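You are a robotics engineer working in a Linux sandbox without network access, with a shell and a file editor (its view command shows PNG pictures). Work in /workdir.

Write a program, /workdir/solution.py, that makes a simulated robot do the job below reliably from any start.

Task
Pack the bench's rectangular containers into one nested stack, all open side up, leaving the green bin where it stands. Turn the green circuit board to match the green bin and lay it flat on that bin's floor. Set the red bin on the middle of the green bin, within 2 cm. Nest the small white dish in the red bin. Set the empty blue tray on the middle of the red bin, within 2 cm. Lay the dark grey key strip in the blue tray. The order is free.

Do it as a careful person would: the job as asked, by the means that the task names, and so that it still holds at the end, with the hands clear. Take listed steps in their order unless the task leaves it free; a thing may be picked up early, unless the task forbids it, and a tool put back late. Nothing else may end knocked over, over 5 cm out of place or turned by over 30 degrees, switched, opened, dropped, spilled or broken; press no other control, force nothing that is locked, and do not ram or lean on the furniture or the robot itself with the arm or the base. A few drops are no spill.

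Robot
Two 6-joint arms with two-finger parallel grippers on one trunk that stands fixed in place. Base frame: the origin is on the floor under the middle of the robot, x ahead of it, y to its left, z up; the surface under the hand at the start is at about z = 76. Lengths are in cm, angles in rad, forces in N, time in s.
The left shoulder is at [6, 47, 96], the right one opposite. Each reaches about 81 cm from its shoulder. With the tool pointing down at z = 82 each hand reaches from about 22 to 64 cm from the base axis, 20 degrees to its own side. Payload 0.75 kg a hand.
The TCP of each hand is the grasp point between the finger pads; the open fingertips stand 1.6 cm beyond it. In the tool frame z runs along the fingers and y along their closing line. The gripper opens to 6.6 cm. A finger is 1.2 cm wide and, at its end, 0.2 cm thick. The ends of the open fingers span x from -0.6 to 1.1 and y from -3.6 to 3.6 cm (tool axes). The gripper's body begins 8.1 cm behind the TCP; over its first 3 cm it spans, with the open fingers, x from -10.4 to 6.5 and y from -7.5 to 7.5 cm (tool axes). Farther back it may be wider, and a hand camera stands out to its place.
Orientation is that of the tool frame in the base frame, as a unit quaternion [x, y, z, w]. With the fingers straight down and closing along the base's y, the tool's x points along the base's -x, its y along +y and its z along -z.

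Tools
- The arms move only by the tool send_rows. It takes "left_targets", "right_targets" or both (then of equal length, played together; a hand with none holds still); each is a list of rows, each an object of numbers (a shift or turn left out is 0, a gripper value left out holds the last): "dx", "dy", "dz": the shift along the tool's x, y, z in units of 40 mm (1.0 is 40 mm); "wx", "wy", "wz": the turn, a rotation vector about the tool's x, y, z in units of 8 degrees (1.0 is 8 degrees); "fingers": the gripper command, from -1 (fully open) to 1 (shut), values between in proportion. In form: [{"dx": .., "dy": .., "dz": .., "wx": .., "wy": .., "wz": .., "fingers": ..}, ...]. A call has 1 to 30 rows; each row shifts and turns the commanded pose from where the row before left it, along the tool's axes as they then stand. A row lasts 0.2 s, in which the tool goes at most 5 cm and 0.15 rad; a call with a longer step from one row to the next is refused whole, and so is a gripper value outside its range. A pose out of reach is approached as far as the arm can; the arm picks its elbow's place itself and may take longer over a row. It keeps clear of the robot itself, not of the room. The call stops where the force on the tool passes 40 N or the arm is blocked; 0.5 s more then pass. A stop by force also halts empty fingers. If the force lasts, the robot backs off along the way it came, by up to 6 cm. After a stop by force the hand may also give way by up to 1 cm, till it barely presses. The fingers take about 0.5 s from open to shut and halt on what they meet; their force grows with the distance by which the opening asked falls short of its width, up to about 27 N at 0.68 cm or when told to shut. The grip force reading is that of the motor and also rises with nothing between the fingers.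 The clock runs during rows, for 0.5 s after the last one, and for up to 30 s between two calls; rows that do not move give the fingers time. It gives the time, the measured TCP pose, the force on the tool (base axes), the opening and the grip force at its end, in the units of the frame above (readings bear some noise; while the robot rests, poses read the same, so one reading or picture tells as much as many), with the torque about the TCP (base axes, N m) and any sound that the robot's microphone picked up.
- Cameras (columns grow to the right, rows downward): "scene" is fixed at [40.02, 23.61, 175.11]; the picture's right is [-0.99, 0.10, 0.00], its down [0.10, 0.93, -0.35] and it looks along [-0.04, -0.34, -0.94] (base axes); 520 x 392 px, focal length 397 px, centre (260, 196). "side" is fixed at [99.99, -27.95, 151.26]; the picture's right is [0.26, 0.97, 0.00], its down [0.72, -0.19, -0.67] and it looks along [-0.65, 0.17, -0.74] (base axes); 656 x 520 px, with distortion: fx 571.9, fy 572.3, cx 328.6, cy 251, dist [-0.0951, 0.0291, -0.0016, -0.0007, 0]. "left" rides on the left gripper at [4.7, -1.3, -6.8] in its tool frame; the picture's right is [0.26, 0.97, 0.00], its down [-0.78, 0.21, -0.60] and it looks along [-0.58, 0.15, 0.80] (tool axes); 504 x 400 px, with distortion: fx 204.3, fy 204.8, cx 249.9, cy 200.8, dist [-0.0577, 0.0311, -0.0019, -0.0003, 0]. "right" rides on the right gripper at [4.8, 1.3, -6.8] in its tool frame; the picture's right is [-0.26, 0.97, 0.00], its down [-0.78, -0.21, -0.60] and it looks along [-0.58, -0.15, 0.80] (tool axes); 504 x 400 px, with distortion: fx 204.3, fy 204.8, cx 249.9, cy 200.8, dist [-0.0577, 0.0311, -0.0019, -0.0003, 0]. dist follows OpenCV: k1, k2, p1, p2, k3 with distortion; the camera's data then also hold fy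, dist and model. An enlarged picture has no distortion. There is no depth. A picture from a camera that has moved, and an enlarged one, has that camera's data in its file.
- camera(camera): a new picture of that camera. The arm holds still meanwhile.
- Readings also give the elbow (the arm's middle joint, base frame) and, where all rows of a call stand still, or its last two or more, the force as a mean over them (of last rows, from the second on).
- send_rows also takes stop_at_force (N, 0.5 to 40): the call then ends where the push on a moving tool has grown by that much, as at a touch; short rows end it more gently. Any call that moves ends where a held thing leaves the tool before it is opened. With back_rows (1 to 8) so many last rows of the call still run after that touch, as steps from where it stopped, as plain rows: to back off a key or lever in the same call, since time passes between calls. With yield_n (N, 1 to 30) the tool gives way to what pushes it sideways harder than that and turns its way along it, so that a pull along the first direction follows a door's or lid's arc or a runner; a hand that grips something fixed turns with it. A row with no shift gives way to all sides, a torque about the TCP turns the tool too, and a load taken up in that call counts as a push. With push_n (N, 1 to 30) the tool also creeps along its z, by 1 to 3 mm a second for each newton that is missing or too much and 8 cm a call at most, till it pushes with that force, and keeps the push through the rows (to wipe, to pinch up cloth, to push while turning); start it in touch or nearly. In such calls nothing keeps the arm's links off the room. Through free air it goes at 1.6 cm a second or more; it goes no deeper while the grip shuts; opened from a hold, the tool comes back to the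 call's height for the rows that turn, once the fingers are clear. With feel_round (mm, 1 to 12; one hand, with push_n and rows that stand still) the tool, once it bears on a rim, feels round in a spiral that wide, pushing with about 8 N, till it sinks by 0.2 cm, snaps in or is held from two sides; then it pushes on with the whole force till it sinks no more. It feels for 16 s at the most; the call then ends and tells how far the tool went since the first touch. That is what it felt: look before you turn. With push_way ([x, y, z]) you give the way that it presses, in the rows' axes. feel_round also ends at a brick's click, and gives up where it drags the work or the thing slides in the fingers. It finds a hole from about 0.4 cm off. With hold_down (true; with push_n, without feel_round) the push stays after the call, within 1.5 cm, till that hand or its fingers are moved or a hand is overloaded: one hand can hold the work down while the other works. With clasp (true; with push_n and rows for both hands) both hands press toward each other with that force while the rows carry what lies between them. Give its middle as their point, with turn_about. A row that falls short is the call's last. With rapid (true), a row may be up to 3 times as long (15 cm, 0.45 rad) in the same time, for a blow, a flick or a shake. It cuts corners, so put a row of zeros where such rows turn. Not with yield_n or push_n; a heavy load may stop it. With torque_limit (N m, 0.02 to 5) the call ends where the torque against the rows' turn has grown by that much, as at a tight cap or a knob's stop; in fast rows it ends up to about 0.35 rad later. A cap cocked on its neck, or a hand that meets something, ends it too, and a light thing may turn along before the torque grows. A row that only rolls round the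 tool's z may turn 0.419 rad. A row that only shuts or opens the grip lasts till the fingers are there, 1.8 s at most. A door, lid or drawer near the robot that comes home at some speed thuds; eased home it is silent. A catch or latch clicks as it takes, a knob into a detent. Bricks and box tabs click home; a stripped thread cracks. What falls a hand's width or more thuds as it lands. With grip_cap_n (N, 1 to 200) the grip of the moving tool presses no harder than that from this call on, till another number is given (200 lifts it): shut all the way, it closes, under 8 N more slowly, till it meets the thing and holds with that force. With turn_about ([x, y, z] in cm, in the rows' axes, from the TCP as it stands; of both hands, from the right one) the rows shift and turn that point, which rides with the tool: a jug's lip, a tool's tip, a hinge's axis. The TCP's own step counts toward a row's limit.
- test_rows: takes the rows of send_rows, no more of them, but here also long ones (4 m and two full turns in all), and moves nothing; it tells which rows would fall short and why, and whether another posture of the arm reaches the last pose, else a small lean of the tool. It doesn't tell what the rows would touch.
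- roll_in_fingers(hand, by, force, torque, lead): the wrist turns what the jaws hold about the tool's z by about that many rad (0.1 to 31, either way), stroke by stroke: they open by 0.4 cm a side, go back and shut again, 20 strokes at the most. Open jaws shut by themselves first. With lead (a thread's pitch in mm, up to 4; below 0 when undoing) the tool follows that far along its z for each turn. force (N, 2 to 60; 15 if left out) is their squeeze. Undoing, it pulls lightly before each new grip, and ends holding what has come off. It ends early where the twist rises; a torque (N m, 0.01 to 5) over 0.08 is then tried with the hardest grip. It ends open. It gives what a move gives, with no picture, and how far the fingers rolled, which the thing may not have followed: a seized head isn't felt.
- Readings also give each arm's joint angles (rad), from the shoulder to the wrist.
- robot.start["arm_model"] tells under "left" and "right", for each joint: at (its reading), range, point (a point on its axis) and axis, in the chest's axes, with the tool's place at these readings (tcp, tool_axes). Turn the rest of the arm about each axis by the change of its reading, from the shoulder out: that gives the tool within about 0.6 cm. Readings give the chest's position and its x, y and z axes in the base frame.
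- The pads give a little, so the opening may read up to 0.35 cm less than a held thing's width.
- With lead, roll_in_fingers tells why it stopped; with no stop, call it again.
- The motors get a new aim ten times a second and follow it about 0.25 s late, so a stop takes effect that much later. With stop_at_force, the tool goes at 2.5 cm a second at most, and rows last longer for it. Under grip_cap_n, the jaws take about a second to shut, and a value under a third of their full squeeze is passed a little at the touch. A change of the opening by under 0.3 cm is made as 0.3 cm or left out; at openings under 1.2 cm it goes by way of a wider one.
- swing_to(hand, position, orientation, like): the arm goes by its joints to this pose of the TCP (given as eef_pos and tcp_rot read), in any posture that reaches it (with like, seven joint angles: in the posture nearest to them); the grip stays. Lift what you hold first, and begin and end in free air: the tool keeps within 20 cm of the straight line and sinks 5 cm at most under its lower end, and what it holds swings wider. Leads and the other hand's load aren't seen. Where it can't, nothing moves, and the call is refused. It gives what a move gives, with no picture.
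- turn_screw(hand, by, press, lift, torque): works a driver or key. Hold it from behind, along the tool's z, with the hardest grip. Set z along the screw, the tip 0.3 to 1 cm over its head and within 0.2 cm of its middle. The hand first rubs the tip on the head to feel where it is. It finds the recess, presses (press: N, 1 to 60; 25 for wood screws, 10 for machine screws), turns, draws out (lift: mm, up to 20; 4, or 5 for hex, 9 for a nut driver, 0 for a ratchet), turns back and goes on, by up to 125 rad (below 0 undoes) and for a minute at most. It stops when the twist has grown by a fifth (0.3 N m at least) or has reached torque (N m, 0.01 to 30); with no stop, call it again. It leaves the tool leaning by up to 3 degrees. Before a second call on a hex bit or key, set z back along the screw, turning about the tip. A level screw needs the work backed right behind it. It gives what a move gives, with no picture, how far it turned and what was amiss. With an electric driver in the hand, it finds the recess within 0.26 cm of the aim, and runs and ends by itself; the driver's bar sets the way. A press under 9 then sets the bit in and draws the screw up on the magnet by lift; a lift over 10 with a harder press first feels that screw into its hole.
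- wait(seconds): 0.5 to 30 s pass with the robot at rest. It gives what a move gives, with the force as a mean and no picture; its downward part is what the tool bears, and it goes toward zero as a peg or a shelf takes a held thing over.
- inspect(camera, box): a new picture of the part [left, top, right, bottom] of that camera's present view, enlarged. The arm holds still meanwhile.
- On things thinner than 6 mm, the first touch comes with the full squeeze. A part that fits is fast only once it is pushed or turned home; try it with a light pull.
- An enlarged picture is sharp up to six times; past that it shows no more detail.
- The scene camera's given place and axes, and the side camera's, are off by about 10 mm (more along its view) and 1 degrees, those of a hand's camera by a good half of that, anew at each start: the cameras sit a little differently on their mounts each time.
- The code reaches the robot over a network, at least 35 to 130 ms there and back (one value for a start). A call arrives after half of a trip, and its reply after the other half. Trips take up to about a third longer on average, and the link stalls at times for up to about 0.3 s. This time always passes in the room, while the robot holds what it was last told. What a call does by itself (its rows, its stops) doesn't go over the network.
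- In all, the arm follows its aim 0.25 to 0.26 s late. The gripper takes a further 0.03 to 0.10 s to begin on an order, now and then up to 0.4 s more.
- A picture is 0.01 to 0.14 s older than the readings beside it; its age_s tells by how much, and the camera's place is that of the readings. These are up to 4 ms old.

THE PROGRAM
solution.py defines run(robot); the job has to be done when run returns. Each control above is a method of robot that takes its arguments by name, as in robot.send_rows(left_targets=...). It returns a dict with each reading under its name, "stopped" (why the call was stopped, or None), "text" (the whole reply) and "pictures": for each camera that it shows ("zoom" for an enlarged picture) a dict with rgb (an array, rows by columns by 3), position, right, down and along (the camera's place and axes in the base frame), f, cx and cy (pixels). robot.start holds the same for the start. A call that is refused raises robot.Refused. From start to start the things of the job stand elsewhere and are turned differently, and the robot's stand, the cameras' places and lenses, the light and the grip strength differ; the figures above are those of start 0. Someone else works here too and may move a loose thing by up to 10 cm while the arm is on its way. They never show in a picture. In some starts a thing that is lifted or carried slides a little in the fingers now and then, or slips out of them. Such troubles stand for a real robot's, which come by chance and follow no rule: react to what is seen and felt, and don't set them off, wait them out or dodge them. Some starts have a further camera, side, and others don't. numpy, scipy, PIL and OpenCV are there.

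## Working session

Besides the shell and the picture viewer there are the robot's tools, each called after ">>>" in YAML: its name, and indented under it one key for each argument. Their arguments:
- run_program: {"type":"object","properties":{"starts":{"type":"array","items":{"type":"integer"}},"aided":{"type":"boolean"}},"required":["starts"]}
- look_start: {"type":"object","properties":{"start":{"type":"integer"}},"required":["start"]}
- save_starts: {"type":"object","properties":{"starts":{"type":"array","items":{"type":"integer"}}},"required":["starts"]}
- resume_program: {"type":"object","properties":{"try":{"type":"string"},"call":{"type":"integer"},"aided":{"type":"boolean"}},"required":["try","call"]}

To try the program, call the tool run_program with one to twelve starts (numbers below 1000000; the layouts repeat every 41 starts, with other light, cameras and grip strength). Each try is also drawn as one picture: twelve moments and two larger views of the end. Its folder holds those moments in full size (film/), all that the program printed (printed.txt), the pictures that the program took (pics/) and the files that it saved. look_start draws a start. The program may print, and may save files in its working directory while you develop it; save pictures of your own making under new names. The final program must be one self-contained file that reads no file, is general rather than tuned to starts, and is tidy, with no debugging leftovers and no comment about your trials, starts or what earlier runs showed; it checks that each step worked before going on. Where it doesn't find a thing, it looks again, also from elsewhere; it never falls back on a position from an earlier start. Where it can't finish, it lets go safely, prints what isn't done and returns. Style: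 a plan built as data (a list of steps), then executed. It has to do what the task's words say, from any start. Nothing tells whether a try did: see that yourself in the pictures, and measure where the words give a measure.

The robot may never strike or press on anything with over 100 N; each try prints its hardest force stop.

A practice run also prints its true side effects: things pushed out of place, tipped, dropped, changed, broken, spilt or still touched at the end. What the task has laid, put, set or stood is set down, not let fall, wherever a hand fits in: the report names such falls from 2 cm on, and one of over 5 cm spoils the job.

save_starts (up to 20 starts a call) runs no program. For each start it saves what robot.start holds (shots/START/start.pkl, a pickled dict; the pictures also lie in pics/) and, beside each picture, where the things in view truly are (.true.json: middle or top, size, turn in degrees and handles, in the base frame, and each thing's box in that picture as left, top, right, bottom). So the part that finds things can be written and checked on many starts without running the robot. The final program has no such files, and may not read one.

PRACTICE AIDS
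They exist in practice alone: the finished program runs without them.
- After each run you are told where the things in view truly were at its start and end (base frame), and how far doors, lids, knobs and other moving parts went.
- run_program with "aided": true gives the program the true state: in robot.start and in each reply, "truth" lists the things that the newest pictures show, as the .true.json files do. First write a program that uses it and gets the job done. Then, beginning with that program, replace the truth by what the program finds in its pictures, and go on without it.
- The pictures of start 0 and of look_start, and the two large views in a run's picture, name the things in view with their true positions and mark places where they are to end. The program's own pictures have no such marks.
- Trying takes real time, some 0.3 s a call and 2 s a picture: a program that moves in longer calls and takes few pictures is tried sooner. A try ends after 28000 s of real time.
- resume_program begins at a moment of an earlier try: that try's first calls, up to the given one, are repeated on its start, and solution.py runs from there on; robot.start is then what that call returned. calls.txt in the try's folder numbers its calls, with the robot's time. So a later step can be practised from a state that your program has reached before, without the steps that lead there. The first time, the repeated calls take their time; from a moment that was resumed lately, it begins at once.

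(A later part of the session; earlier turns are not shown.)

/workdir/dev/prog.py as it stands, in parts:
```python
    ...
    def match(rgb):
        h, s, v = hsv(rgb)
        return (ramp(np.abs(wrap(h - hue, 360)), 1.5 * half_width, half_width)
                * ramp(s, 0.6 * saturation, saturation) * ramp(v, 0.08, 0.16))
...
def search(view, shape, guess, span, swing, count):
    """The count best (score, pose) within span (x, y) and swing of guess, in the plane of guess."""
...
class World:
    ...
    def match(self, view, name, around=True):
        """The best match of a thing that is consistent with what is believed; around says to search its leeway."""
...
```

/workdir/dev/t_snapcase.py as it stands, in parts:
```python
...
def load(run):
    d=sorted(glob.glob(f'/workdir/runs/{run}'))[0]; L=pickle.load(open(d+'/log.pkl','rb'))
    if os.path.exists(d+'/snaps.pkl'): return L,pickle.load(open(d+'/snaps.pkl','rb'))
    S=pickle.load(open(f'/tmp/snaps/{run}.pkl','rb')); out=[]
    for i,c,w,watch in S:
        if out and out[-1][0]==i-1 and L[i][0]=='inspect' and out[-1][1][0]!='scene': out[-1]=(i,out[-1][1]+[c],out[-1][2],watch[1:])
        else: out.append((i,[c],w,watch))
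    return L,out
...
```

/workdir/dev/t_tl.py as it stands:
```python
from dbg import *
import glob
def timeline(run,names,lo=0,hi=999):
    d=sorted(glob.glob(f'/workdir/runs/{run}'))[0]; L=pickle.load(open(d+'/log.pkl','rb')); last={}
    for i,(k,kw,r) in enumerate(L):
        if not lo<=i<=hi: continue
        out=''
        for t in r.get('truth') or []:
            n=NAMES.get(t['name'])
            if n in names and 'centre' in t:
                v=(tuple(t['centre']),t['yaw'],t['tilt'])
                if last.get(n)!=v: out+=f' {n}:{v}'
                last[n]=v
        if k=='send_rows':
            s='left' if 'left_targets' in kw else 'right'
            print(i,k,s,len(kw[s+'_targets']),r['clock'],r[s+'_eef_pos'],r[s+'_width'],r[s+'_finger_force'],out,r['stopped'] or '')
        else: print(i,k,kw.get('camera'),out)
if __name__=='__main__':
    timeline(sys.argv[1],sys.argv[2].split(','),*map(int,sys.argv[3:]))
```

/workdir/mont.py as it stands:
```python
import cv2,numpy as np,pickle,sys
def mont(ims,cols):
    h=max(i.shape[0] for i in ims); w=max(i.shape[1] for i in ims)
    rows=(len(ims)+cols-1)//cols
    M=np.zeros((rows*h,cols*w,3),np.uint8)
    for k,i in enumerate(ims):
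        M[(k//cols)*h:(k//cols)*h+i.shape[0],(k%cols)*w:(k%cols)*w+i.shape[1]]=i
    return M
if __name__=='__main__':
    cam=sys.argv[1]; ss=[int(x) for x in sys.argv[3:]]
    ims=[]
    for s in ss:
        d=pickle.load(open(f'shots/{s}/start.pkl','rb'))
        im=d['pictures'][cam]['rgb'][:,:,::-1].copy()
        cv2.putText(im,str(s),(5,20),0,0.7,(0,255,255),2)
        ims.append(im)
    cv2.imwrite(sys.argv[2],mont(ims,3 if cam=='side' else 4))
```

```bash
cd /workdir; sed -n '/plan the white dish/,$p' runs/015_start37/debug.txt | cut -c1-230; cd dev; export OMP_NUM_THREADS=1; python t_tl.py 015_start37 "white dish,red bin" 138 246 | grep -v -E "^[0-9]+ (camera|inspect) [a-z]+ $" | cut -c1-200
```

```text
plan the white dish in the red bin 0.9 right False (9, 1) [-0. -0. -1.]
[140] r: white v0.9s0.82
[143] r: white v0.7s0.82
   at [ 0.01 -0.12 -0.02]
   gripped 0.19 [ 0.03 -0.14  0.05]
[148] r+s: white v0.5s0.85/v0.4s0.87 | red v0.2s0.61 | green v0.1s0.27
   held [-0.12  0.04 -0.01  0.    0.01 -0.  ] 0.19 0.8698037081910048
[149] STOP stopped in row 23 (right hand): the held thing left the tool; the commanded pose is now the measured one
While putting the white dish in the red bin: the right arm did not finish its move: stopped in row 23 (right hand): the held thing left the tool.
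[154] s: red v1.0s0.55 | blue v1.0s0.61 | green v0.5s0.12 | key v1.0s0.04
[155] s: blue v0.3s0.70 | key v1.0s0.53
[155] seek white M0.61@[53.28 -6.7  76.  ], M0.56@[46.4  -6.57 76.  ], M0.54@[48.45 -6.6  76.  ]
[156] s: <white 3r 0s E-0.18 v1.0s0.14 @53.9,-6.1,76.0 t0> | not found
[157] s: <white 3r 0s E-0.21 v1.0s0.06 @41.9,-9.1,76.5 t0> | not found
[158] s: <white 3r 0s E0.00  @44.3,-32.3,76.0 t0> | not found
[159] s: <white 5r 1s E-0.04 v1.0s0.30 @42.6,-30.7,88.1 t0> | not found
[159] s: <white 7r 1s E-0.32 v1.0s0.10 @48.2,-36.9,82.1 t24> | not found
[161] r: red v1.0s0.54 | blue v0.7s0.52
[161] r: <white 5r 1s E-0.09 v0.7s0.19 @54.9,-37.7,76.0 t0> | not found
[161] r: <white 7r 1s E-0.22 v0.8s0.18 @51.1,-36.2,82.5 t24> | not found
[163] r: blue v0.7s0.54 | red v0.5s0.77
[163] r: <white 5r 1s E0.14 v0.9s0.46 @69.1,-28.7,76.0 t0> | found
plan the white dish in the red bin 6.3 right False (6, 1) [-0.   -0.41 -0.91]
[165] r: <white 5r 1s E0.03  @57.4,-32.1,82.5 t0> | white v0.8s0.31m16 d0.6,1
[168] r: <white 5r 1s E0.03  @41.5,-19.9,76.5 t0> | white v1.0s0.10
While putting the white dish in the red bin: the white dish is not seen where it was.
[173] s: red v1.0s0.56 | blue v1.0s0.61 | green v0.5s0.12 | key v1.0s0.04
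[174] s: blue v0.3s0.70 | key v1.0s0.55
[174] seek white M0.62@[53.26 -6.7  76.  ], M0.58@[46.45 -6.56 76.  ], M0.56@[46.29 -6.59 76.  ]
[175] s: <white 3r 0s E-0.18 v1.0s0.10 @55.1,-9.6,76.5 t0> | not found
[176] s: <white 3r 0s E-0.20 v1.0s0.07 @41.9,-9.1,76.5 t0> | not found
[177] s: <white 1r 0s E-0.26 v1.0s0.04 @30.8,-20.9,76.0 t0> | not found
[178] s: <white 3r 0s E0.25 v1.0s0.55 @68.3,-28.9,76.0 t0> | found
plan the white dish in the red bin 4.2 right False (8, 1) [-0.   -0.28 -0.96]
[180] r: <white 5r 1s E0.16 v1.0s0.47 @69.2,-28.7,75.9 t0> | white v0.9s0.42m10
[183] r: <white 5r 1s E0.21 v0.7s0.60 @68.7,-27.8,75.8 t1> | white v0.7s0.60 d1.2,1 MOVED
[187] STOP stopped in row 3 (right hand): the force on the tool passed its limit at 48 N (the readings are from after the stop); the commanded pose is now the measured one
While putting the white dish in the red bin: the right arm did not finish its move: stopped in row 3 (right hand): the force on the tool passed its limit at 48 N (the readings are from after the stop).
[192] s: red v1.0s0.56 | blue v1.0s0.61 | white v1.0s0.08 | green v0.5s0.12 | key v1.0s0.03
[193] s: blue v0.3s0.73 | key v1.0s0.53
[194] s: <white 5r 1s E0.27 v1.0s0.57 @68.2,-28.9,76.0 t0> | white v1.0s0.57 d1.2,1 MOVED | red v0.3s0.73
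plan the white dish in the red bin 4.6 right False (6, 1) [-0.   -0.41 -0.91]
[196] r: <white 5r 1s E0.18 v1.0s0.49 @68.6,-30.2,75.8 t0> | white v1.0s0.49m8
[198] STOP stopped in row 6 (right hand): the force on the tool passed its limit at 40 N (the readings are from after the stop); the commanded pose is now the measured one
While putting the white dish in the red bin: the right arm did not finish its move: stopped in row 6 (right hand): the force on the tool passed its limit at 40 N (the readings are from after the stop).
[203] s: red v1.0s0.56 | blue v1.0s0.61 | white v1.0s0.57 | green v0.5s0.12 | key v1.0s0.04
[204] s: blue v0.3s0.71 | <key 5r 1s E0.23 v1.0s0.53 @30.1,-10.2,76.0 t0> | key v1.0s0.52
plan the white dish in the red bin 5.0 right False (8, 1) [-0.   -0.28 -0.96]
[206] r: <white 5r 1s E0.03  @49.1,-9.7,76.5 t0> | white v0.9s0.49
[209] r: <white 5r 1s E0.03  @51.0,-15.5,76.5 t0> | white v0.9s0.08
While putting the white dish in the red bin: the white dish is not seen where it was.
[214] s: red v1.0s0.57 | blue v1.0s0.62 | green v0.5s0.13 | key v1.0s0.04
[215] s: blue v0.3s0.71 | key v1.0s0.54
[215] seek white M0.60@[53.29 -7.55 76.  ], M0.57@[46.48 -6.55 76.  ], M0.54@[49.63 -6.61 76.  ]
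[216] s: <white 3r 0s E-0.19 v1.0s0.13 @53.9,-6.1,76.0 t0> | not found
[217] s: <white 3r 0s E-0.21 v1.0s0.06 @41.9,-9.1,76.5 t0> | not found
[218] s: <white 3r 0s E-0.20 v0.9s0.06 @42.2,-9.1,76.5 t0> | not found
[219] s: <white 3r 0s E-0.06 v1.0s0.27 @68.0,-28.9,76.0 t0> | not found
[219] s: <white 7r 1s E0.19 v1.0s0.62 @76.7,-30.0,73.2 t12> | found
plan the key strip in the blue tray 2.2 right False (0, 0) [-0.41  0.   -0.91]
[221] r: blue v0.4s0.66 | green v0.2s0.74 | key v1.0s0.64
[224] r: blue v0.2s0.56 | key v1.0s0.79
   at [-0.11  0.01 -0.17]
   gripped 1.49 [-0.17  0.03 -0.14]
[228] r+s: key v0.7s0.72 | blue v0.2s0.54/v0.4s0.72
   held [ 0.04  0.    0.07 -0.01 -0.01  0.  ] 1.49 0.72153470327123
[231] r+s: key v0.7s0.70 | blue v0.6s0.63/v0.3s0.74 | red v0.5s0.63 | green v0.2s0.15
   held [ 0.05 -0.01  0.08 -0.01 -0.01  0.01] 1.49 0.7015401668003618
[235] r+s: key v0.7s0.60/v0.1s0.68 | blue v0.5s0.81/v0.3s0.73 | red v0.4s0.67 | green v0.1s0.52/v0.1s0.11
   held [ 0.07  0.    0.11 -0.01 -0.01  0.  ] 1.49 0.678787130246546
   down 0.2 [-0.15  0.02 -0.22]
   down 0.45 [-0.18  0.01 -0.43]
[242] r: blue v0.8s0.60 | green v0.2s0.22 | red v0.2s0.75 | key v1.0s0.44
[245] s: red v1.0s0.55 | blue v1.0s0.63 | white v1.0s0.62 | green v0.5s0.11 | key v1.0s0.76
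[246] s: red v1.0s0.56 | blue v1.0s0.63 | white v1.0s0.62 | green v0.5s0.14 | key v1.0s0.76
Done: the circuit board in the green bin
Done: the red bin on the green bin
NOT done: the white dish in the red bin
NOT done: the blue tray on the red bin
Done: the key strip in the blue tray
138 inspect scene  red bin:((48.1, -27.1, 85.0), -81.0, 0) white dish:((32.9, -43.2, 76.9), 176.0, 0)
139 send_rows right 25 261.4 [37.12, -42.81, 85.72] 6.6 0.0  
141 send_rows right 3 263.5 [37.05, -42.78, 85.67] 2.18 0.2  
142 send_rows right 5 265.1 [36.89, -43.64, 80.15] 2.18 0.1  
144 send_rows right 2 266.4 [36.83, -43.79, 80.06] 2.18 0.1  
145 send_rows right 4 267.8 [36.85, -43.57, 78.13] 2.18 0.1  
146 send_rows right 3 269.2 [36.84, -43.55, 78.08] 0.19 30.1  white dish:((32.8, -43.2, 76.9), 176.0, 0) 
149 send_rows right 25 275.6 [50.94, -28.27, 93.15] 0.0 23.6  white dish:((43.8, -28.1, 85.4), -171.0, 90) stopped in row 23 (right hand): the held thing left the tool; the commanded pose is now the m
150 send_rows right 3 277.1 [50.93, -28.27, 93.14] 1.3 0.0  
151 send_rows right 8 279.4 [51.04, -28.92, 101.2] 1.3 0.0  
152 send_rows right 3 281.0 [51.05, -28.9, 101.32] 6.6 0.0  
153 send_rows right 27 287.1 [28.61, -57.76, 107.32] 6.6 0.1  
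160 send_rows right 16 295.3 [44.59, -29.01, 117.11] 6.6 0.1  
162 send_rows right 11 300.1 [52.7, -20.01, 101.42] 6.6 0.0  
164 send_rows right 12 304.6 [69.41, -31.24, 85.72] 6.6 0.2  
166 send_rows right 3 306.9 [69.26, -31.35, 85.29] 2.18 0.1  
167 send_rows right 5 308.8 [69.08, -30.94, 82.64] 2.16 0.2  
169 send_rows right 3 310.7 [69.08, -30.94, 82.64] 2.16 0.1  
170 send_rows right 8 313.0 [68.62, -30.89, 88.57] 2.18 0.1  
171 send_rows right 3 314.6 [68.66, -30.85, 89.09] 6.6 0.1  
172 send_rows right 22 319.7 [28.41, -57.8, 107.39] 6.6 0.1  
179 send_rows right 22 328.4 [66.89, -30.31, 85.92] 6.6 0.1  
181 send_rows right 3 330.8 [66.83, -30.29, 85.44] 2.18 0.0  
182 send_rows right 5 332.4 [67.74, -30.05, 82.5] 2.21 0.6  
184 send_rows right 3 334.4 [68.43, -30.0, 82.48] 2.26 1.9  
185 send_rows right 3 335.7 [68.47, -29.98, 82.45] 2.28 2.1  
186 send_rows right 3 337.0 [68.47, -29.97, 82.44] 2.28 2.3  
187 send_rows right 7 338.1 [68.46, -30.02, 82.54] 2.23 1.8  stopped in row 3 (right hand): the force on the tool passed its limit at 48 N (the readings are from after the stop); the commanded pose is
188 send_rows right 3 339.4 [68.45, -30.02, 82.55] 2.23 1.1  
189 send_rows right 8 341.6 [65.97, -27.82, 85.74] 2.18 0.1  
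190 send_rows right 3 343.2 [66.15, -27.72, 86.22] 6.6 0.1  
191 send_rows right 22 348.3 [29.49, -56.77, 106.95] 6.6 0.0  
195 send_rows right 22 355.1 [68.46, -29.74, 86.27] 6.6 0.1  
197 send_rows right 3 357.5 [68.39, -29.75, 86.1] 2.23 0.1  
198 send_rows right 6 359.4 [68.63, -30.47, 83.19] 2.18 0.0  stopped in row 6 (right hand): the force on the tool passed its limit at 40 N (the readings are from after the stop); the commanded pose is
199 send_rows right 3 360.6 [68.62, -30.48, 83.2] 2.21 0.1  
200 send_rows right 8 362.9 [68.5, -30.61, 90.96] 2.23 0.1  
201 send_rows right 3 364.3 [68.56, -30.55, 91.45] 6.55 0.0  
202 send_rows right 22 369.4 [28.94, -57.75, 107.53] 6.55 0.0  
205 send_rows right 22 376.3 [67.39, -30.45, 85.26] 6.55 0.0  
207 send_rows right 3 378.7 [67.33, -30.46, 85.09] 2.23 0.0  
208 send_rows right 5 380.4 [68.4, -30.72, 82.52] 2.23 0.0  
210 send_rows right 3 382.3 [68.4, -30.73, 82.51] 2.23 0.0  
211 send_rows right 8 384.6 [67.62, -31.37, 88.1] 2.23 0.1  
212 send_rows right 3 386.0 [67.78, -31.39, 88.6] 6.6 0.1  
213 send_rows right 22 391.3 [29.21, -57.77, 107.4] 6.6 0.1  
220 send_rows right 28 407.5 [30.65, -6.89, 83.76] 6.6 0.0  
222 send_rows right 3 409.4 [30.61, -7.0, 83.55] 3.6 0.1  
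223 send_rows right 5 411.1 [30.77, -7.67, 79.03] 3.6 0.0  
225 send_rows right 4 412.9 [30.76, -7.75, 77.61] 3.6 0.0  
226 send_rows right 3 414.3 [30.82, -7.82, 77.6] 1.49 30.1  
229 send_rows right 22 420.0 [48.92, -12.7, 82.86] 1.49 30.2  
232 send_rows right 2 421.8 [48.97, -12.63, 82.87] 1.49 30.8  
233 send_rows right 5 423.4 [49.13, -12.69, 79.44] 1.49 29.7  
236 send_rows right 5 425.8 [49.04, -12.63, 78.18] 1.49 29.6  
237 send_rows right 2 426.9 [49.07, -12.6, 78.15] 1.49 30.1  
238 send_rows right 2 427.9 [49.07, -12.61, 78.18] 1.49 30.1  
239 send_rows right 3 429.3 [49.06, -12.6, 78.21] 2.4 0.0  
240 send_rows right 8 431.6 [49.02, -12.64, 85.92] 2.4 0.0  
241 send_rows right 3 433.2 [49.06, -12.56, 86.3] 6.6 0.1  
243 send_rows right 30 440.4 [31.9, -56.79, 107.04] 6.6 0.0  
244 send_rows right 5 442.0 [29.03, -57.63, 107.35] 6.6 0.2  
```

View /workdir/runs/015_start37/film.png

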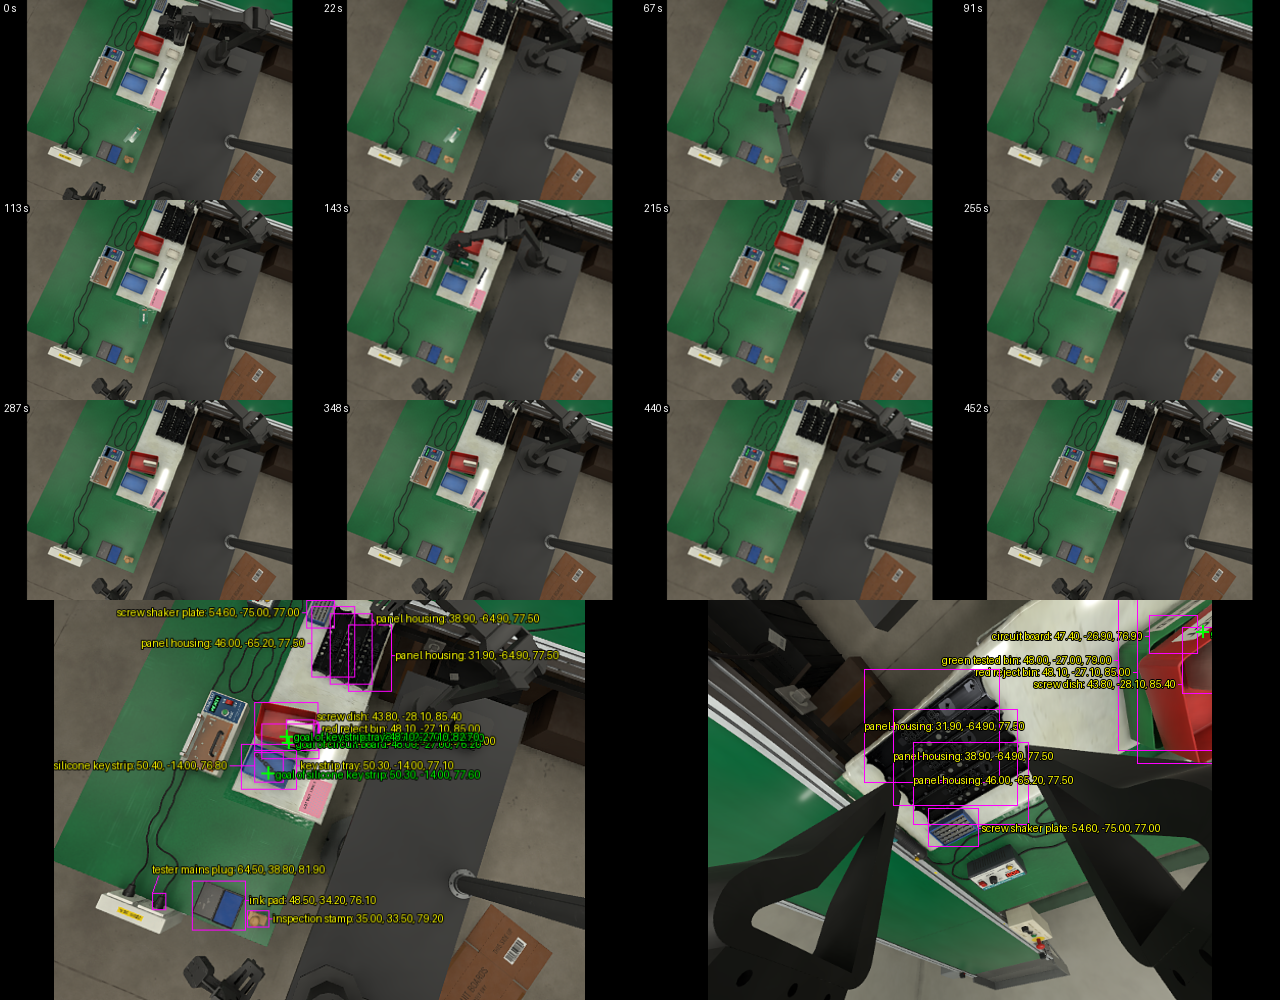

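```bash
cd /workdir/dev; export OMP_NUM_THREADS=1; cat > t_slips.py <<'EOF'
from dbg import *
import glob,re
for d in sorted(glob.glob('/workdir/runs/01[2-9]_*')):
    if not __import__('os').path.exists(d+'/debug.txt'): continue
    out=[];name=None;last=None
    for l in open(d+'/debug.txt'):
        if l.startswith('plan'): name=l.split()[2][:5]+':'+('l' if ' left ' in l else 'r'); last=None; k=0; out.append('|'+name)
        m=re.match(r'\s+held \[(.*?)\]',l)
        if m:
            v=np.array(m.group(1).split(),float); k+=1
            dv=v-(last if last is not None else 0)
            if np.linalg.norm(dv[:3])>0.35 or np.linalg.norm(dv[3:])>0.08: out.append(f'#{k}(z{dv[2]:.1f} x{dv[0]:.1f} r{np.degrees(dv[4]):.0f})')
            last=v
        if 'STOP' in l and 'left the tool' in l and l.startswith('['): out.append('SLIP@'+re.search(r'row (\d+)',l).group(1))
    print(d.split('/')[-1].replace('start',''),' '.join(out))
EOF
python t_slips.py
```

```text
012_10 |white:r |key:r |circu:l |circu:l |circu:r |key:r |red:r |blue:r #3(z0.5 x0.4 r4)
012_11 |circu:l #1(z0.2 x-0.2 r1) |circu:r #1(z0.2 x0.4 r1) |white:r |key:r |red:r #1(z0.2 x0.3 r1) |blue:r
012_22 |circu:l |circu:r |white:r |key:r #2(z0.2 x0.3 r5) |red:r |white:r |blue:r |key:r
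012_29 |circu:l |circu:r |white:r |key:r |key:r |red:r |blue:r #1(z0.3 x0.2 r1)
012_7 |circu:l |circu:l |circu:r |white:r |key:r |red:r |blue:r
012_9 |circu:l |circu:l |circu:l |circu:l |circu:l |circu:l |circu:r |white:r |key:r |red:r |blue:r
013_12 |circu:l |circu:r |white:r |key:r |red:r |blue:r #1(z0.9 x0.5 r-1) #3(z-0.7 x-0.3 r2)
013_13 |circu:l |circu:r #7(z0.1 x0.2 r6) |circu:r |white:r |key:r |red:r |blue:r
013_15 |circu:l SLIP@5 |circu:l |circu:r |white:r |key:r |red:r |blue:r
013_16 |circu:l #2(z0.4 x0.1 r-11) |circu:r |white:r #3(z0.7 x-0.0 r-1) |key:r |red:r #2(z-0.5 x-0.1 r-1) #3(z-0.5 x0.1 r0) #5(z0.4 x0.1 r3) |red:r |blue:r
013_17 |circu:l |circu:r |circu:r |white:r |key:r |red:r |blue:r
013_18 |circu:l |circu:r SLIP@5 |circu:r |white:r #2(z-0.4 x-1.9 r-16) #3(z0.7 x1.7 r0) #4(z-0.0 x-0.1 r2) #5(z0.4 x0.7 r26) #6(z0.5 x-0.2 r-10) |white:r |key:r |red:r #1(z-0.2 x0.2 r1) #3(z0.4 x0.1 r1) |circu:r SLIP@8
013_19 |circu:l |circu:r |white:r |key:r |red:r |blue:r
013_20 |circu:l SLIP@7 |circu:l |circu:r |white:r |key:r |key:r |red:r #2(z0.5 x0.2 r0) |blue:r
013_6 |circu:l |circu:l |circu:r #2(z0.2 x-0.0 r-6) |white:r |key:r |red:r |blue:r #2(z0.3 x0.1 r-5)
013_8 |circu:l |circu:r |white:r |key:r |red:r |blue:r #2(z-0.6 x-0.3 r1) #3(z0.6 x0.3 r-1)
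014_18 |circu:l |circu:r #2(z0.2 x-0.1 r-6) |white:r |key:r |red:r #3(z-0.1 x0.4 r3) |blue:r #1(z-0.1 x-0.4 r-3) #2(z0.5 x0.1 r2) #3(z0.6 x0.1 r-1)
014_21 |circu:l |circu:r |white:r |key:r |red:r |blue:r #3(z0.1 x-0.1 r-5)
014_23 |circu:r |circu:l |circu:r SLIP@7 |circu:r #1(z-0.1 x0.3 r7) |white:r |key:r |red:r #1(z-0.1 x-0.3 r-1) |blue:r
014_24 |circu:l |circu:r |white:r |key:r |red:r #2(z1.0 x-0.0 r-1) |blue:r
014_25 |circu:l |circu:r #1(z0.2 x-0.4 r0) |white:r #3(z0.5 x0.0 r2) |key:r |red:r |blue:r #1(z0.6 x-0.2 r3) #2(z-0.4 x-0.0 r-2)
014_26 |circu:l SLIP@11 |circu:l |circu:r |white:r |key:r |red:r |blue:r #2(z0.4 x-0.1 r-4)
014_27 |circu:l |circu:l |circu:r |white:r |key:r |red:r #2(z0.7 x0.1 r1) |blue:r
014_28 |circu:l |circu:r |circu:r |white:r |key:r |red:r |blue:r #1(z-0.3 x0.1 r6) #2(z0.3 x-0.0 r-5)
015_26 |circu:l |circu:l SLIP@6 |circu:l |circu:r |key:r |red:r |white:r |blue:r |key:r
015_30 |circu:l |circu:r |key:r |red:r #2(z0.4 x-0.1 r0) |white:r |blue:r |key:r
015_31 |circu:l SLIP@6 |circu:l |circu:r |red:r |white:r #2(z0.8 x-0.1 r-1) |blue:r |key:r #2(z0.5 x-0.2 r-10)
015_32 |circu:l |circu:r |red:r #2(z-0.3 x0.0 r2) |white:r |blue:r |key:r
015_33 |circu:l #2(z0.1 x0.2 r5) |circu:r |blue:l |red:r #2(z0.5 x0.1 r1) |white:r #2(z0.3 x0.1 r0) |blue:r |key:r
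015_37 |circu:l |circu:r SLIP@7 |circu:r |key:r |red:r |white:r SLIP@23 |white:r |white:r |white:r |white:r |key:r
015_38 |circu:l |circu:r SLIP@8 |circu:r |key:r |key:r |red:r #2(z0.8 x-0.1 r1) |white:r |blue:r |key:r
015_40 |circu:l |circu:r |red:r #2(z-0.0 x0.6 r6) #3(z-0.2 x-0.5 r-5) |white:r |blue:r #2(z0.3 x0.2 r-3) #3(z0.3 x-0.2 r-5) #4(z-0.6 x0.2 r7) #6(z-0.0 x0.0 r5) #7(z0.4 x0.0 r-11) |blue:r |key:r
```

```bash
cd /workdir; grep -v "^\[.*seek" runs/015_start40/debug.txt | sed -n '/plan the blue tray/,$p' | cut -c1-200 | head -50; echo; sed -n '/plan the key strip/,$p' runs/015_start38/debug.txt | cut -c1-200 | head -22; cd dev; export OMP_NUM_THREADS=1; python t_tl.py 015_start38 "key strip" 0 130 | grep "key strip" | cut -c1-200
```

```text
plan the blue tray on the red bin 3.3 right False (8, 0) [ 0.    0.14 -0.99]
[122] r: blue v0.6s0.76
[125] r: blue v0.3s0.73
   at [-0.07  0.06  0.11]
   gripped 0.19 [-0.05  0.05  0.13]
[129] r+s: blue v0.5s0.75 | red v0.3s0.71 | white v0.4s0.77 | green v0.1s0.05
   held [ 0.08  0.04  0.01 -0.01 -0.    0.  ] 0.19 0.7505880189334343
[132] r+s: blue v0.2s0.66/v0.6s0.62 d0.4,3 | red v0.2s0.78/v0.4s0.43 | green v0.3s0.14 | key v0.5s0.30/v0.3s0.83
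   held [ 0.28  0.16  0.29 -0.03 -0.05  0.01] 0.19 0.6564471972602755
[136] r+s: blue v0.2s0.73/v0.6s0.71 d0.4,5 | <red 2r 1s E0.07 v0.2s0.76/v0.5s0.49m10 @48.5,-25.7,82.1 t1> | red v0.2s0.74/v0.5s0.41 | green v0.3s0.14 | key v0.2s0.69/v0.3s0.81
   held [ 0.09  0.03  0.58 -0.03 -0.14  0.  ] 0.19 0.7311948245820464
[139] r+s: blue v0.1s0.74/v0.6s0.76 d0.6,7 SLID | <red 2r 1s E0.09 v0.5s0.48/v0.2s0.79 @48.4,-25.7,82.1 t1> | red v0.2s0.78/v0.5s0.41 | green v0.3s0.14 | key v0.3s0.82
   held [ 0.27  0.19 -0.03 -0.02 -0.02  0.  ] 0.19 0.7554130164250591
[142] r+s: blue v0.1s0.86/v0.6s0.66 d0.3,4 | <red 2r 1s E0.09 v0.4s0.49/v0.2s0.82 @48.4,-25.7,82.1 t1> | red v0.2s0.81/v0.4s0.45 | green v0.3s0.13 | key v0.4s0.62/v0.3s0.84
   held [ 0.13  0.22 -0.31 -0.02  0.05 -0.  ] 0.19 0.8649572728646404
[146] r+s: blue v0.1s0.89/v0.6s0.72 d0.1,5 | <red 2r 1s E0.08 v0.4s0.50/v0.2s0.80 @48.4,-25.6,82.1 t0> | red v0.2s0.70/v0.4s0.47 | green v0.3s0.13 | key v0.5s0.59/v0.3s0.85
   held [ 0.17  0.27 -0.34 -0.03  0.14  0.01] 0.19 0.8851913229096886
[149] r+s: blue v0.1s0.74/v0.7s0.69 d0.4,12 SLID | <red 2r 1s E0.07 v0.4s0.49/v0.2s0.61 @48.4,-25.6,82.1 t1> | red v0.2s0.43/v0.4s0.46 | green v0.3s0.13 | key v0.8s0.59/v0.3s0.83
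   held [ 0.21  0.18  0.09 -0.03 -0.06  0.01] 0.19 0.7428183540278739
While putting the blue tray on the red bin: the blue tray does not stay put in the fingers.
[152] r+s: blue v0.1s0.81/v0.5s0.69 | red v0.3s0.71 | white v0.5s0.77 | green v0.1s0.07
   held [ 0.14  0.19  0.09 -0.03 -0.08  0.02] 0.19 0.8092305416307529
[156] r+s: blue v0.1s0.74/v0.5s0.77 | red v0.4s0.62 | white v0.4s0.85 | green v0.2s0.14
   held [ 0.14  0.14 -0.06 -0.01 -0.08  0.02] 0.19 0.7653892797295813
   down 0.2 [-0.22 -0.06 -0.55]
[162] r: blue v0.7s0.78
[164] s: red v1.0s0.60 | blue v1.0s0.67 | white v1.0s0.38 | green v0.3s0.27 | key v1.0s0.48
plan the blue tray on the red bin 3.6 right False (6, 0) [-0.   -0.14 -0.99]
[166] r: blue v0.8s0.74 | green v0.2s0.18
[169] r: blue v0.5s0.78
   at [-0.03  0.15  0.2 ]
   gripped 0.19 [-0.    0.08  0.17]
[173] r+s: blue v0.2s0.82/v0.5s0.72 | red v0.4s0.64 | white v0.4s0.86 | green v0.2s0.16
   held [-0.01  0.05 -0.19  0.01  0.01 -0.  ] 0.19 0.8172886759883444
[176] r+s: blue v0.2s0.90/v0.7s0.69 | <red 2r 1s E0.13 v0.5s0.46/v0.3s0.72 @48.4,-25.7,82.2 t1> | red v0.3s0.69/v0.5s0.43 | green v0.2s0.44/v0.3s0.12 | key v0.3s0.84
   held [ 0.05  0.06  0.09 -0.01 -0.01 -0.  ] 0.19 0.8979647819542859
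[180] r+s: blue v0.2s0.89/v0.7s0.71 | <red 2r 1s E0.07 v0.3s0.64/v0.5s0.42 @48.5,-25.6,82.0 t1> | red v0.3s0.51/v0.5s0.41 | green v0.2s0.42/v0.3s0.13 | key v0.3s0.82
   held [ 0.05  0.07  0.15 -0.01 -0.01 -0.  ] 0.19 0.8920367330135419
   down 0.2 [-0.13  0.03 -0.25]
[187] r: blue v0.8s0.69 | red v0.5s0.59 | green v0.2s0.15 | key v0.9s0.67
[190] s: blue v1.0s0.40 | red v0.8s0.39 | green v0.3s0.26 | key v1.0s0.49
plan the key strip in the blue tray 2.6 right False (0, 0) [ 0.  0. -1.]
[192] r: green v0.3s0.55 | red v0.3s0.55 | key v1.0s0.70
[195] r: green v0.2s0.48 | key v0.9s0.85
   at [ 0.03 -0.01 -0.  ]
   gripped 1.49 [ 0.03 -0.01 -0.  ]
[199] r+s: key v0.5s0.87
   held [-0.05 -0.02 -0.12  0.    0.01 -0.  ] 1.49 0.8699927964839548
[202] r+s: key v0.5s0.82 | <blue 3r 2s E-0.07 v0.2s0.03 @47.5,-24.7,76.0 t0> | blue v0.4s0.61/v0.3s0.48 | red v0.2s0.59/v0.2s0.52 | green v0.2s0.16
   held [-0.06 -0.03 -0.12  0.    0.01 -0.  ] 1.49 0.8229908243864811

plan the key strip in the blue tray 4.2 right [ 28.5 -10.5  76. ] (4, 0) [-0.14  0.   -0.99]
[91] r: blue v0.4s0.78 | green v0.4s0.35 | circu v0.6s0.70 | key v0.7s0.81
[94] r: green v0.2s0.42 | <key 8r 1s E-0.11 v0.7s0.11 @39.8,-23.2,76.4 t0> | key v0.6s0.02
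While putting the key strip in the blue tray: the key strip is not seen where it was.
[99] s: green v1.0s0.60 | red v1.0s0.53 | blue v1.0s0.65 | white v1.0s0.43 | circu v1.0s0.28
[99] seek key M1.24@[ 30.3  -30.5   75.99], M1.09@[ 30.3  -30.52  75.98], M1.06@[ 30.3 -30.5  76. ]
[100] s: <key 1r 0s E0.59 v1.0s0.89 @30.3,-30.5,76.0 t0> | found
plan the key strip in the blue tray 5.9 right [ 28.5 -16.5  76. ] (0, 1) [ 0.28 -0.   -0.96]
[102] r: white v1.0s0.73 | red v0.3s0.54 | circu v0.5s0.77 | green v0.2s0.55 | key v1.0s0.89
[105] r: white v0.8s0.70 | key v1.0s0.89 | green v0.1s0.21
   at [-0.03 -0.06 -0.06]
   gripped 1.51 [-0.   -0.03 -0.06]
[110] r+s: key v0.5s0.91/v0.4s0.88 | green v0.3s0.28 | circu v0.4s0.75 | white v0.2s0.40
   held [ 0.01 -0.04  0.03  0.   -0.02 -0.  ] 1.51 0.9125724527584548
[113] r+s: key v0.5s0.94/v0.4s0.90 | blue v0.4s0.63
   held [ 0.06 -0.03 -0.01  0.   -0.02 -0.  ] 1.51 0.9377867504832595
[117] r+s: key v0.5s0.93/v0.4s0.76 | blue v0.4s0.60
   held [ 0.04 -0.03 -0.01  0.01 -0.02 -0.  ] 1.51 0.9295409726655517
   down 0.2 [-0.04 -0.1  -0.51]
[123] r: white v1.0s0.49 | blue v0.2s0.73 | green v0.2s0.27 | red v0.2s0.44 | key v1.0s0.86
[125] s: green v1.0s0.57 | red v1.0s0.54 | blue v1.0s0.64 | white v1.0s0.43 | circu v1.0s0.27 | key v1.0s0.59
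plan the red bin on the green bin 0.0 right False (0, 0) [ 0.  0. -1.]
0 start None  key strip:((33.0, -25.0, 76.4), -90.0, 0)
93 send_rows right 5 191.6 [32.61, -20.86, 79.44] 3.59 0.1  key strip:((31.8, -30.5, 76.4), -90.0, 0) 
108 send_rows right 3 231.2 [31.75, -31.25, 77.68] 1.51 24.8  key strip:((31.6, -30.5, 76.5), -90.0, 2) 
111 send_rows right 12 235.1 [30.05, -17.64, 80.04] 1.51 24.8  key strip:((30.0, -16.9, 78.7), -90.0, 2) 
114 send_rows right 2 236.9 [29.88, -17.39, 80.03] 1.51 24.7  key strip:((29.8, -16.7, 78.7), -90.0, 2) 
115 send_rows right 3 238.2 [29.92, -17.31, 78.78] 1.51 25.2  key strip:((29.9, -16.6, 77.5), -90.0, 2) 
116 camera right  key strip:((29.8, -16.6, 77.5), -90.0, 2)
118 send_rows right 4 240.3 [29.88, -17.3, 77.89] 1.51 24.7  key strip:((29.8, -16.6, 76.6), -90.0, 2) 
120 send_rows right 3 244.2 [29.77, -17.38, 77.88] 2.4 0.0  key strip:((29.7, -16.6, 76.6), -89.0, 2) 
```

```bash
cd /workdir; sed -n '146,151p' runs/015_start37/calls.txt | cut -c1-200; python - <<'EOF'
import pickle,numpy as np
np.set_printoptions(precision=2,suppress=True)
L=pickle.load(open('/workdir/runs/015_start37/log.pkl','rb'))
k,kw,r=L[149]
for i,row in enumerate(kw['right_targets']): print(i+1,np.array([row[a] for a in ('dx','dy','dz')])*4,np.array([row[a] for a in ('wx','wy','wz')])*8)
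print(r['text'][:900])
pickle.dump(kw,open('/workdir/dev/kw149.pkl','wb'))
EOF
cat > solution.py <<'EOF'
import pickle
def run(robot):
    rows=pickle.load(open('/workdir/dev/kw149.pkl','rb'))['right_targets']
    for a,b in ((0,9),(9,14),(14,18),(18,21),(21,25)):
        r=robot.send_rows(right_targets=rows[a:b])
        print(b,r['clock'],r['right_eef_pos'],r['right_width'],r['stopped'],[(t['centre'],t['yaw'],t['tilt']) for t in r['truth'] if t['name']=='screw dish'])
        if r['stopped']: break
EOF
```

```text
146 269.2 s send_rows
147 269.4 s camera
148 269.6 s inspect
149 275.6 s send_rows
150 277.1 s send_rows
151 279.4 s send_rows
1 [ 0.15  0.13 -1.39] [-0.95 -0.1  -0.08]
2 [ 0.04  0.42 -1.13] [-0.52  0.06  0.08]
3 [-0.1   0.05 -1.5 ] [-0.04 -0.13  0.1 ]
4 [-0.13  0.07 -2.03] [-0.05 -0.17  0.15]
5 [-0.16  0.08 -2.35] [-0.05 -0.18  0.19]
6 [-0.16  0.08 -2.35] [-0.05 -0.17  0.2 ]
7 [-0.14  0.07 -2.02] [-0.04 -0.13  0.21]
8 [-0.1   0.05 -1.5 ] [-0.02 -0.09  0.17]
9 [-0.07  0.03 -0.98] [-0.01 -0.05  0.11]
10 [-0.05  0.02 -0.66] [-0.01 -0.03  0.07]
11 [0.61 0.27 0.75] [ 1.27 -0.42 -0.24]
12 [ 0.76  0.48 -0.02] [-0.08  0.   -0.49]
13 [ 1.04  0.67 -0.03] [-0.1  -0.   -0.68]
14 [ 1.39  0.91 -0.04] [-0.13 -0.01 -0.91]
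15 [ 1.73  1.17 -0.05] [-0.16 -0.02 -1.14]
16 [ 1.99  1.4  -0.06] [-0.18 -0.03 -1.31]
17 [ 2.11  1.55 -0.06] [-0.18 -0.02 -1.39]
18 [ 2.07  1.59 -0.06] [-0.16 -0.01 -1.35]
19 [ 1.88  1.51 -0.05] [-0.14 -0.02 -1.24]
20 [ 1.59  1.33 -0.04] [-0.11 -0.02 -1.04]
21 [ 1.24  1.08 -0.03] [-0.09 -0.02 -0.91]
22 [ 0.91  0.81 -0.02] [-0.06 -0.01 -0.71]
23 [ 0.65  0.59 -0.02] [-0.04 -0.01 -0.45]
24 [ 0.5   0.47 -0.01] [-0.03 -0.01 -0.33]
25 [0. 0. 0.] [-0.  0.  0.]
clock: 275.6
left_eef_pos: [30.17, 39.91, 105.64]
left_tcp_rot: [0.166, 0.985, -0.035, 0.024]
left_wrist_force: [0.1, 0.0, 0.4]
left_torque: [-0.02, -0.02, 0.0]
left_width: 6.6
left_finger_force: 0.0
left_joint angles: [0.234, -0.389, 0.0, 1.976, 0.066, 1.504, -0.105]
left_elbow: [0.31, 48.4, 125.98]
right_eef_pos: [50.94, -28.27, 93.15]
right_tcp_rot: [0.703, 0.711, -0.003, 0.03]
right_wrist_force: [6.7, 2.8, 2.0]
right_torque: [-0.08, 0.32, -0.01]
right_width: 0.0
right_finger_force: 23.6
right_joint angles: [0.419, 0.478, 0.0, 1.319, -0.059, 1.326, 1.991]
right_elbow: [23.49, -39.19, 119.91]
right joints allow a turn about the tool's z of: [1.047, -5.061]
chest position: [0.0, 0.0, 95.99]
chest axes: [[1.0, 0.0, 0.0], [0.0, 1.0, 0.0], [0.0, 0.0, 1.0]]
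stopped in row 23 (right hand): the held thing left the tool; the commanded pose is now the measured one
```

>>> resume_program:
  try: "015_start37"
  call: 148
  aided: true

```text
start 37: the program ran to its end; ended at 277 s after 4 calls; force stops 0; side effects: screw dish tipped; picture: runs/016_start37/film.png
truly, at the start (base frame, cm): circuit board middle [37.9, 18.0, 75.8], turned -108.0 degrees; green tested bin top [48.0, -27.0, 76.2], turned -90.0 degrees; red reject bin middle [50.8, -43.4, 79.0], turned -90.0 degrees; green tested bin middle [48.0, -27.0, 79.0], turned -90.0 degrees; screw dish middle [32.9, -43.2, 76.9], turned 176.0 degrees; red reject bin top [50.8, -43.4, 76.2], turned -90.0 degrees; key strip tray middle [50.3, -14.0, 77.1], turned -92.0 degrees; silicone key strip middle [34.5, -25.7, 76.4], turned 84.0 degrees; key strip tray top [50.3, -14.0, 76.2], turned -92.0 degrees; inspection stamp middle [35.0, 33.5, 79.2], turned 0.0 degrees; ink pad middle [48.5, 34.2, 76.1], turned -90.0 degrees; tester mains plug middle [64.5, 38.8, 81.9], turned 0.0 degrees; panel housing middle [31.9, -64.9, 77.5], turned -90.0 degrees; panel housing middle [38.9, -64.9, 77.5], turned -90.0 degrees; supply mains plug middle [74.5, 38.8, 81.9], turned 0.0 degrees; panel housing middle [46.0, -65.2, 77.5], turned -90.0 degrees
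truly, at the end (base frame, cm): circuit board middle [47.4, -26.9, 76.9], turned -3.0 degrees; green tested bin top [48.0, -27.0, 76.2], turned -90.0 degrees; red reject bin middle [48.1, -27.1, 85.0], turned -81.0 degrees; green tested bin middle [48.0, -27.0, 79.0], turned -90.0 degrees; screw dish middle [46.0, -28.3, 85.4], turned -175.0 degrees; red reject bin top [48.1, -27.1, 82.2], turned -81.0 degrees; key strip tray middle [50.3, -14.0, 77.1], turned -92.0 degrees; silicone key strip middle [30.6, -9.4, 76.7], turned 75.0 degrees; key strip tray top [50.3, -14.0, 76.2], turned -92.0 degrees; tester power switch middle [70.1, -29.3, 80.8], turned to -12.0 degrees (shut -12.0, open 12.0); test button middle [70.2, -25.5, 80.7], slid to -0.0 (shut 0.0, open 0.4); tester lid middle [71.1, -13.8, 83.4], turned to -0.0 degrees (shut 0.0, open 100.0); circuit board tester middle [71.2, -18.0, 79.6], turned -90.0 degrees; inspection stamp middle [35.0, 33.5, 79.2], turned 0.0 degrees; lot card middle [31.6, -10.0, 76.1], turned -90.0 degrees; ink pad middle [48.5, 34.2, 76.1], turned -90.0 degrees
truly, parts that move: screwdriver bit turns from 0 (shut) to 360 (open) degrees: -0 at the start, -0 to -0 on the way, -0 at the end; tester lid turns from 0 (shut) to 100 (open) degrees: -0 at the start, -0 to -0 on the way, -0 at the end; test button slides from 0 (shut) to 4 (open) mm: -0 at the start, -0 to -0 on the way, -0 at the end; tester power switch turns from -12 (shut) to 12 (open) degrees: -12 at the start, -12 to -12 on the way, -12 at the end
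9 272.0 [36.46, -43.81, 92.15] 0.19 None [([32.3, -43.3, 90.1], 176.0, 1)]
14 273.8 [39.5, -40.71, 92.91] 0.19 None [([35.4, -40.4, 90.7], 178.0, 1)]
18 275.3 [46.04, -33.87, 93.05] 0.19 None [([41.9, -34.1, 90.8], -177.0, 1)]
21 277.0 [50.3, -29.09, 93.13] 0.0 stopped in row 3 (right hand): the held thing left the tool; the commanded pose is now the measured one [([46.0, -28.3, 85.4], -175.0, 90)]
```

```bash
cd /workdir; cat > solution.py <<'EOF'
import pickle
def run(robot):
    rows=pickle.load(open('/workdir/dev/kw149.pkl','rb'))['right_targets']
    half=[{k:v/3 for k,v in r.items()} for r in rows[18:23] for _ in range(3)]
    for part in [rows[:18]]+[[h] for h in half]:
        r=robot.send_rows(right_targets=part)
        print(r['clock'],r['right_eef_pos'],r['right_width'],r['right_wrist_force'],(r['stopped'] or '')[:60],[(t['centre'],t['yaw'],t['tilt']) for t in r['truth'] if t['name'] in('screw dish','red reject bin') and 'centre' in t])
        if r['stopped']: break
EOF
```

```text
(no output)
```

>>> resume_program:
  try: "015_start37"
  call: 148
  aided: true

```text
start 37: the program ran to its end; ended at 286 s after 16 calls; force stops 0; side effects: screw dish is still touched; picture: runs/017_start37/film.png
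truly, at the start (base frame, cm): circuit board middle [37.9, 18.0, 75.8], turned -108.0 degrees; green tested bin top [48.0, -27.0, 76.2], turned -90.0 degrees; red reject bin middle [50.8, -43.4, 79.0], turned -90.0 degrees; green tested bin middle [48.0, -27.0, 79.0], turned -90.0 degrees; screw dish middle [32.9, -43.2, 76.9], turned 176.0 degrees; red reject bin top [50.8, -43.4, 76.2], turned -90.0 degrees; key strip tray middle [50.3, -14.0, 77.1], turned -92.0 degrees; silicone key strip middle [34.5, -25.7, 76.4], turned 84.0 degrees; key strip tray top [50.3, -14.0, 76.2], turned -92.0 degrees; inspection stamp middle [35.0, 33.5, 79.2], turned 0.0 degrees; ink pad middle [48.5, 34.2, 76.1], turned -90.0 degrees; tester mains plug middle [64.5, 38.8, 81.9], turned 0.0 degrees; panel housing middle [31.9, -64.9, 77.5], turned -90.0 degrees; panel housing middle [38.9, -64.9, 77.5], turned -90.0 degrees; supply mains plug middle [74.5, 38.8, 81.9], turned 0.0 degrees; panel housing middle [46.0, -65.2, 77.5], turned -90.0 degrees
truly, at the end (base frame, cm): red reject bin middle [48.1, -27.1, 85.0], turned -81.0 degrees; green tested bin middle [48.0, -27.0, 79.0], turned -90.0 degrees; screw dish middle [47.5, -28.0, 92.1], turned -173.0 degrees; red reject bin top [48.1, -27.1, 82.2], turned -81.0 degrees; key strip tray middle [50.3, -14.0, 77.1], turned -92.0 degrees; silicone key strip middle [30.6, -9.4, 76.7], turned 75.0 degrees; key strip tray top [50.3, -14.0, 76.2], turned -92.0 degrees; tester power switch middle [70.1, -29.3, 80.8], turned to -12.0 degrees (shut -12.0, open 12.0); test button middle [70.2, -25.5, 80.7], slid to -0.0 (shut 0.0, open 0.4); tester lid middle [71.1, -13.8, 83.4], turned to -0.0 degrees (shut 0.0, open 100.0);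 circuit board tester middle [71.2, -18.0, 79.6], turned -90.0 degrees; inspection stamp middle [35.0, 33.5, 79.2], turned 0.0 degrees; lot card middle [31.6, -10.0, 76.1], turned -90.0 degrees; ink pad middle [48.5, 34.2, 76.1], turned -90.0 degrees; supply mains cord middle [78.8, -14.1, 76.1]; screwdriver cord middle [67.4, -59.4, 75.7]
truly, parts that move: tester power switch turns from -12 (shut) to 12 (open) degrees: -12 at the start, -12 to -12 on the way, -12 at the end; test button slides from 0 (shut) to 4 (open) mm: -0 at the start, -0 to -0 on the way, -0 at the end; tester lid turns from 0 (shut) to 100 (open) degrees: -0 at the start, -0 to -0 on the way, -0 at the end
273.8 [46.09, -33.76, 93.17] 0.19 [-13.5, -5.3, -2.2]  [([48.1, -27.1, 85.0], -81.0, 0), ([42.0, -34.0, 92.0], -177.0, 2)]
274.6 [46.7, -33.24, 93.09] 0.19 [-15.1, -6.6, -2.4]  [([48.1, -27.1, 85.0], -81.0, 0), ([42.6, -33.5, 91.9], -177.0, 2)]
275.5 [47.2, -32.58, 93.17] 0.19 [-15.7, -6.6, -3.4]  [([48.1, -27.1, 85.0], -81.0, 0), ([43.1, -32.9, 92.0], -176.0, 2)]
276.3 [47.72, -31.96, 93.17] 0.19 [-16.2, -6.7, -3.5]  [([48.1, -27.1, 85.0], -81.0, 0), ([43.6, -32.3, 92.0], -176.0, 2)]
277.1 [48.16, -31.43, 93.14] 0.19 [-15.9, -7.7, -3.2]  [([48.1, -27.1, 85.0], -81.0, 0), ([44.1, -31.8, 91.9], -175.0, 2)]
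278.0 [48.62, -30.83, 93.16] 0.19 [-15.6, -6.3, -3.1]  [([48.1, -27.1, 85.0], -81.0, 0), ([44.5, -31.2, 92.0], -175.0, 2)]
278.8 [49.03, -30.27, 93.12] 0.19 [-16.4, -6.8, -2.9]  [([48.1, -27.1, 85.0], -81.0, 0), ([44.9, -30.7, 91.9], -175.0, 2)]
279.6 [49.39, -29.83, 93.13] 0.19 [-16.6, -7.3, -3.1]  [([48.1, -27.1, 85.0], -81.0, 0), ([45.3, -30.3, 91.9], -174.0, 2)]
280.5 [49.77, -29.4, 93.18] 0.19 [-15.6, -8.4, -2.4]  [([48.1, -27.1, 85.0], -81.0, 0), ([45.7, -29.9, 92.0], -174.0, 2)]
281.3 [50.15, -29.1, 93.16] 0.19 [-17.1, -8.4, -3.8]  [([48.1, -27.1, 85.0], -81.0, 0), ([46.1, -29.6, 91.9], -174.0, 2)]
282.2 [50.35, -28.76, 93.18] 0.19 [-18.7, -8.4, -4.0]  [([48.1, -27.1, 85.0], -81.0, 0), ([46.3, -29.3, 92.0], -174.0, 2)]
283.0 [50.66, -28.48, 93.2] 0.19 [-18.4, -8.3, -4.3]  [([48.1, -27.1, 85.0], -81.0, 0), ([46.6, -29.0, 92.0], -173.0, 2)]
283.9 [50.97, -28.09, 93.28] 0.19 [-16.5, -8.5, -5.0]  [([48.1, -27.1, 85.0], -81.0, 0), ([46.9, -28.7, 92.1], -173.0, 2)]
284.7 [51.19, -27.86, 93.2] 0.19 [-17.5, -8.8, -2.5]  [([48.1, -27.1, 85.0], -81.0, 0), ([47.1, -28.4, 92.0], -173.0, 2)]
285.6 [51.38, -27.67, 93.24] 0.19 [-18.6, -9.4, -3.9]  [([48.1, -27.1, 85.0], -81.0, 0), ([47.3, -28.3, 92.0], -173.0, 2)]
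286.4 [51.52, -27.44, 93.25] 0.19 [-18.9, -9.3, -2.6]  [([48.1, -27.1, 85.0], -81.0, 0), ([47.4, -28.1, 92.1], -173.0, 2)]
```

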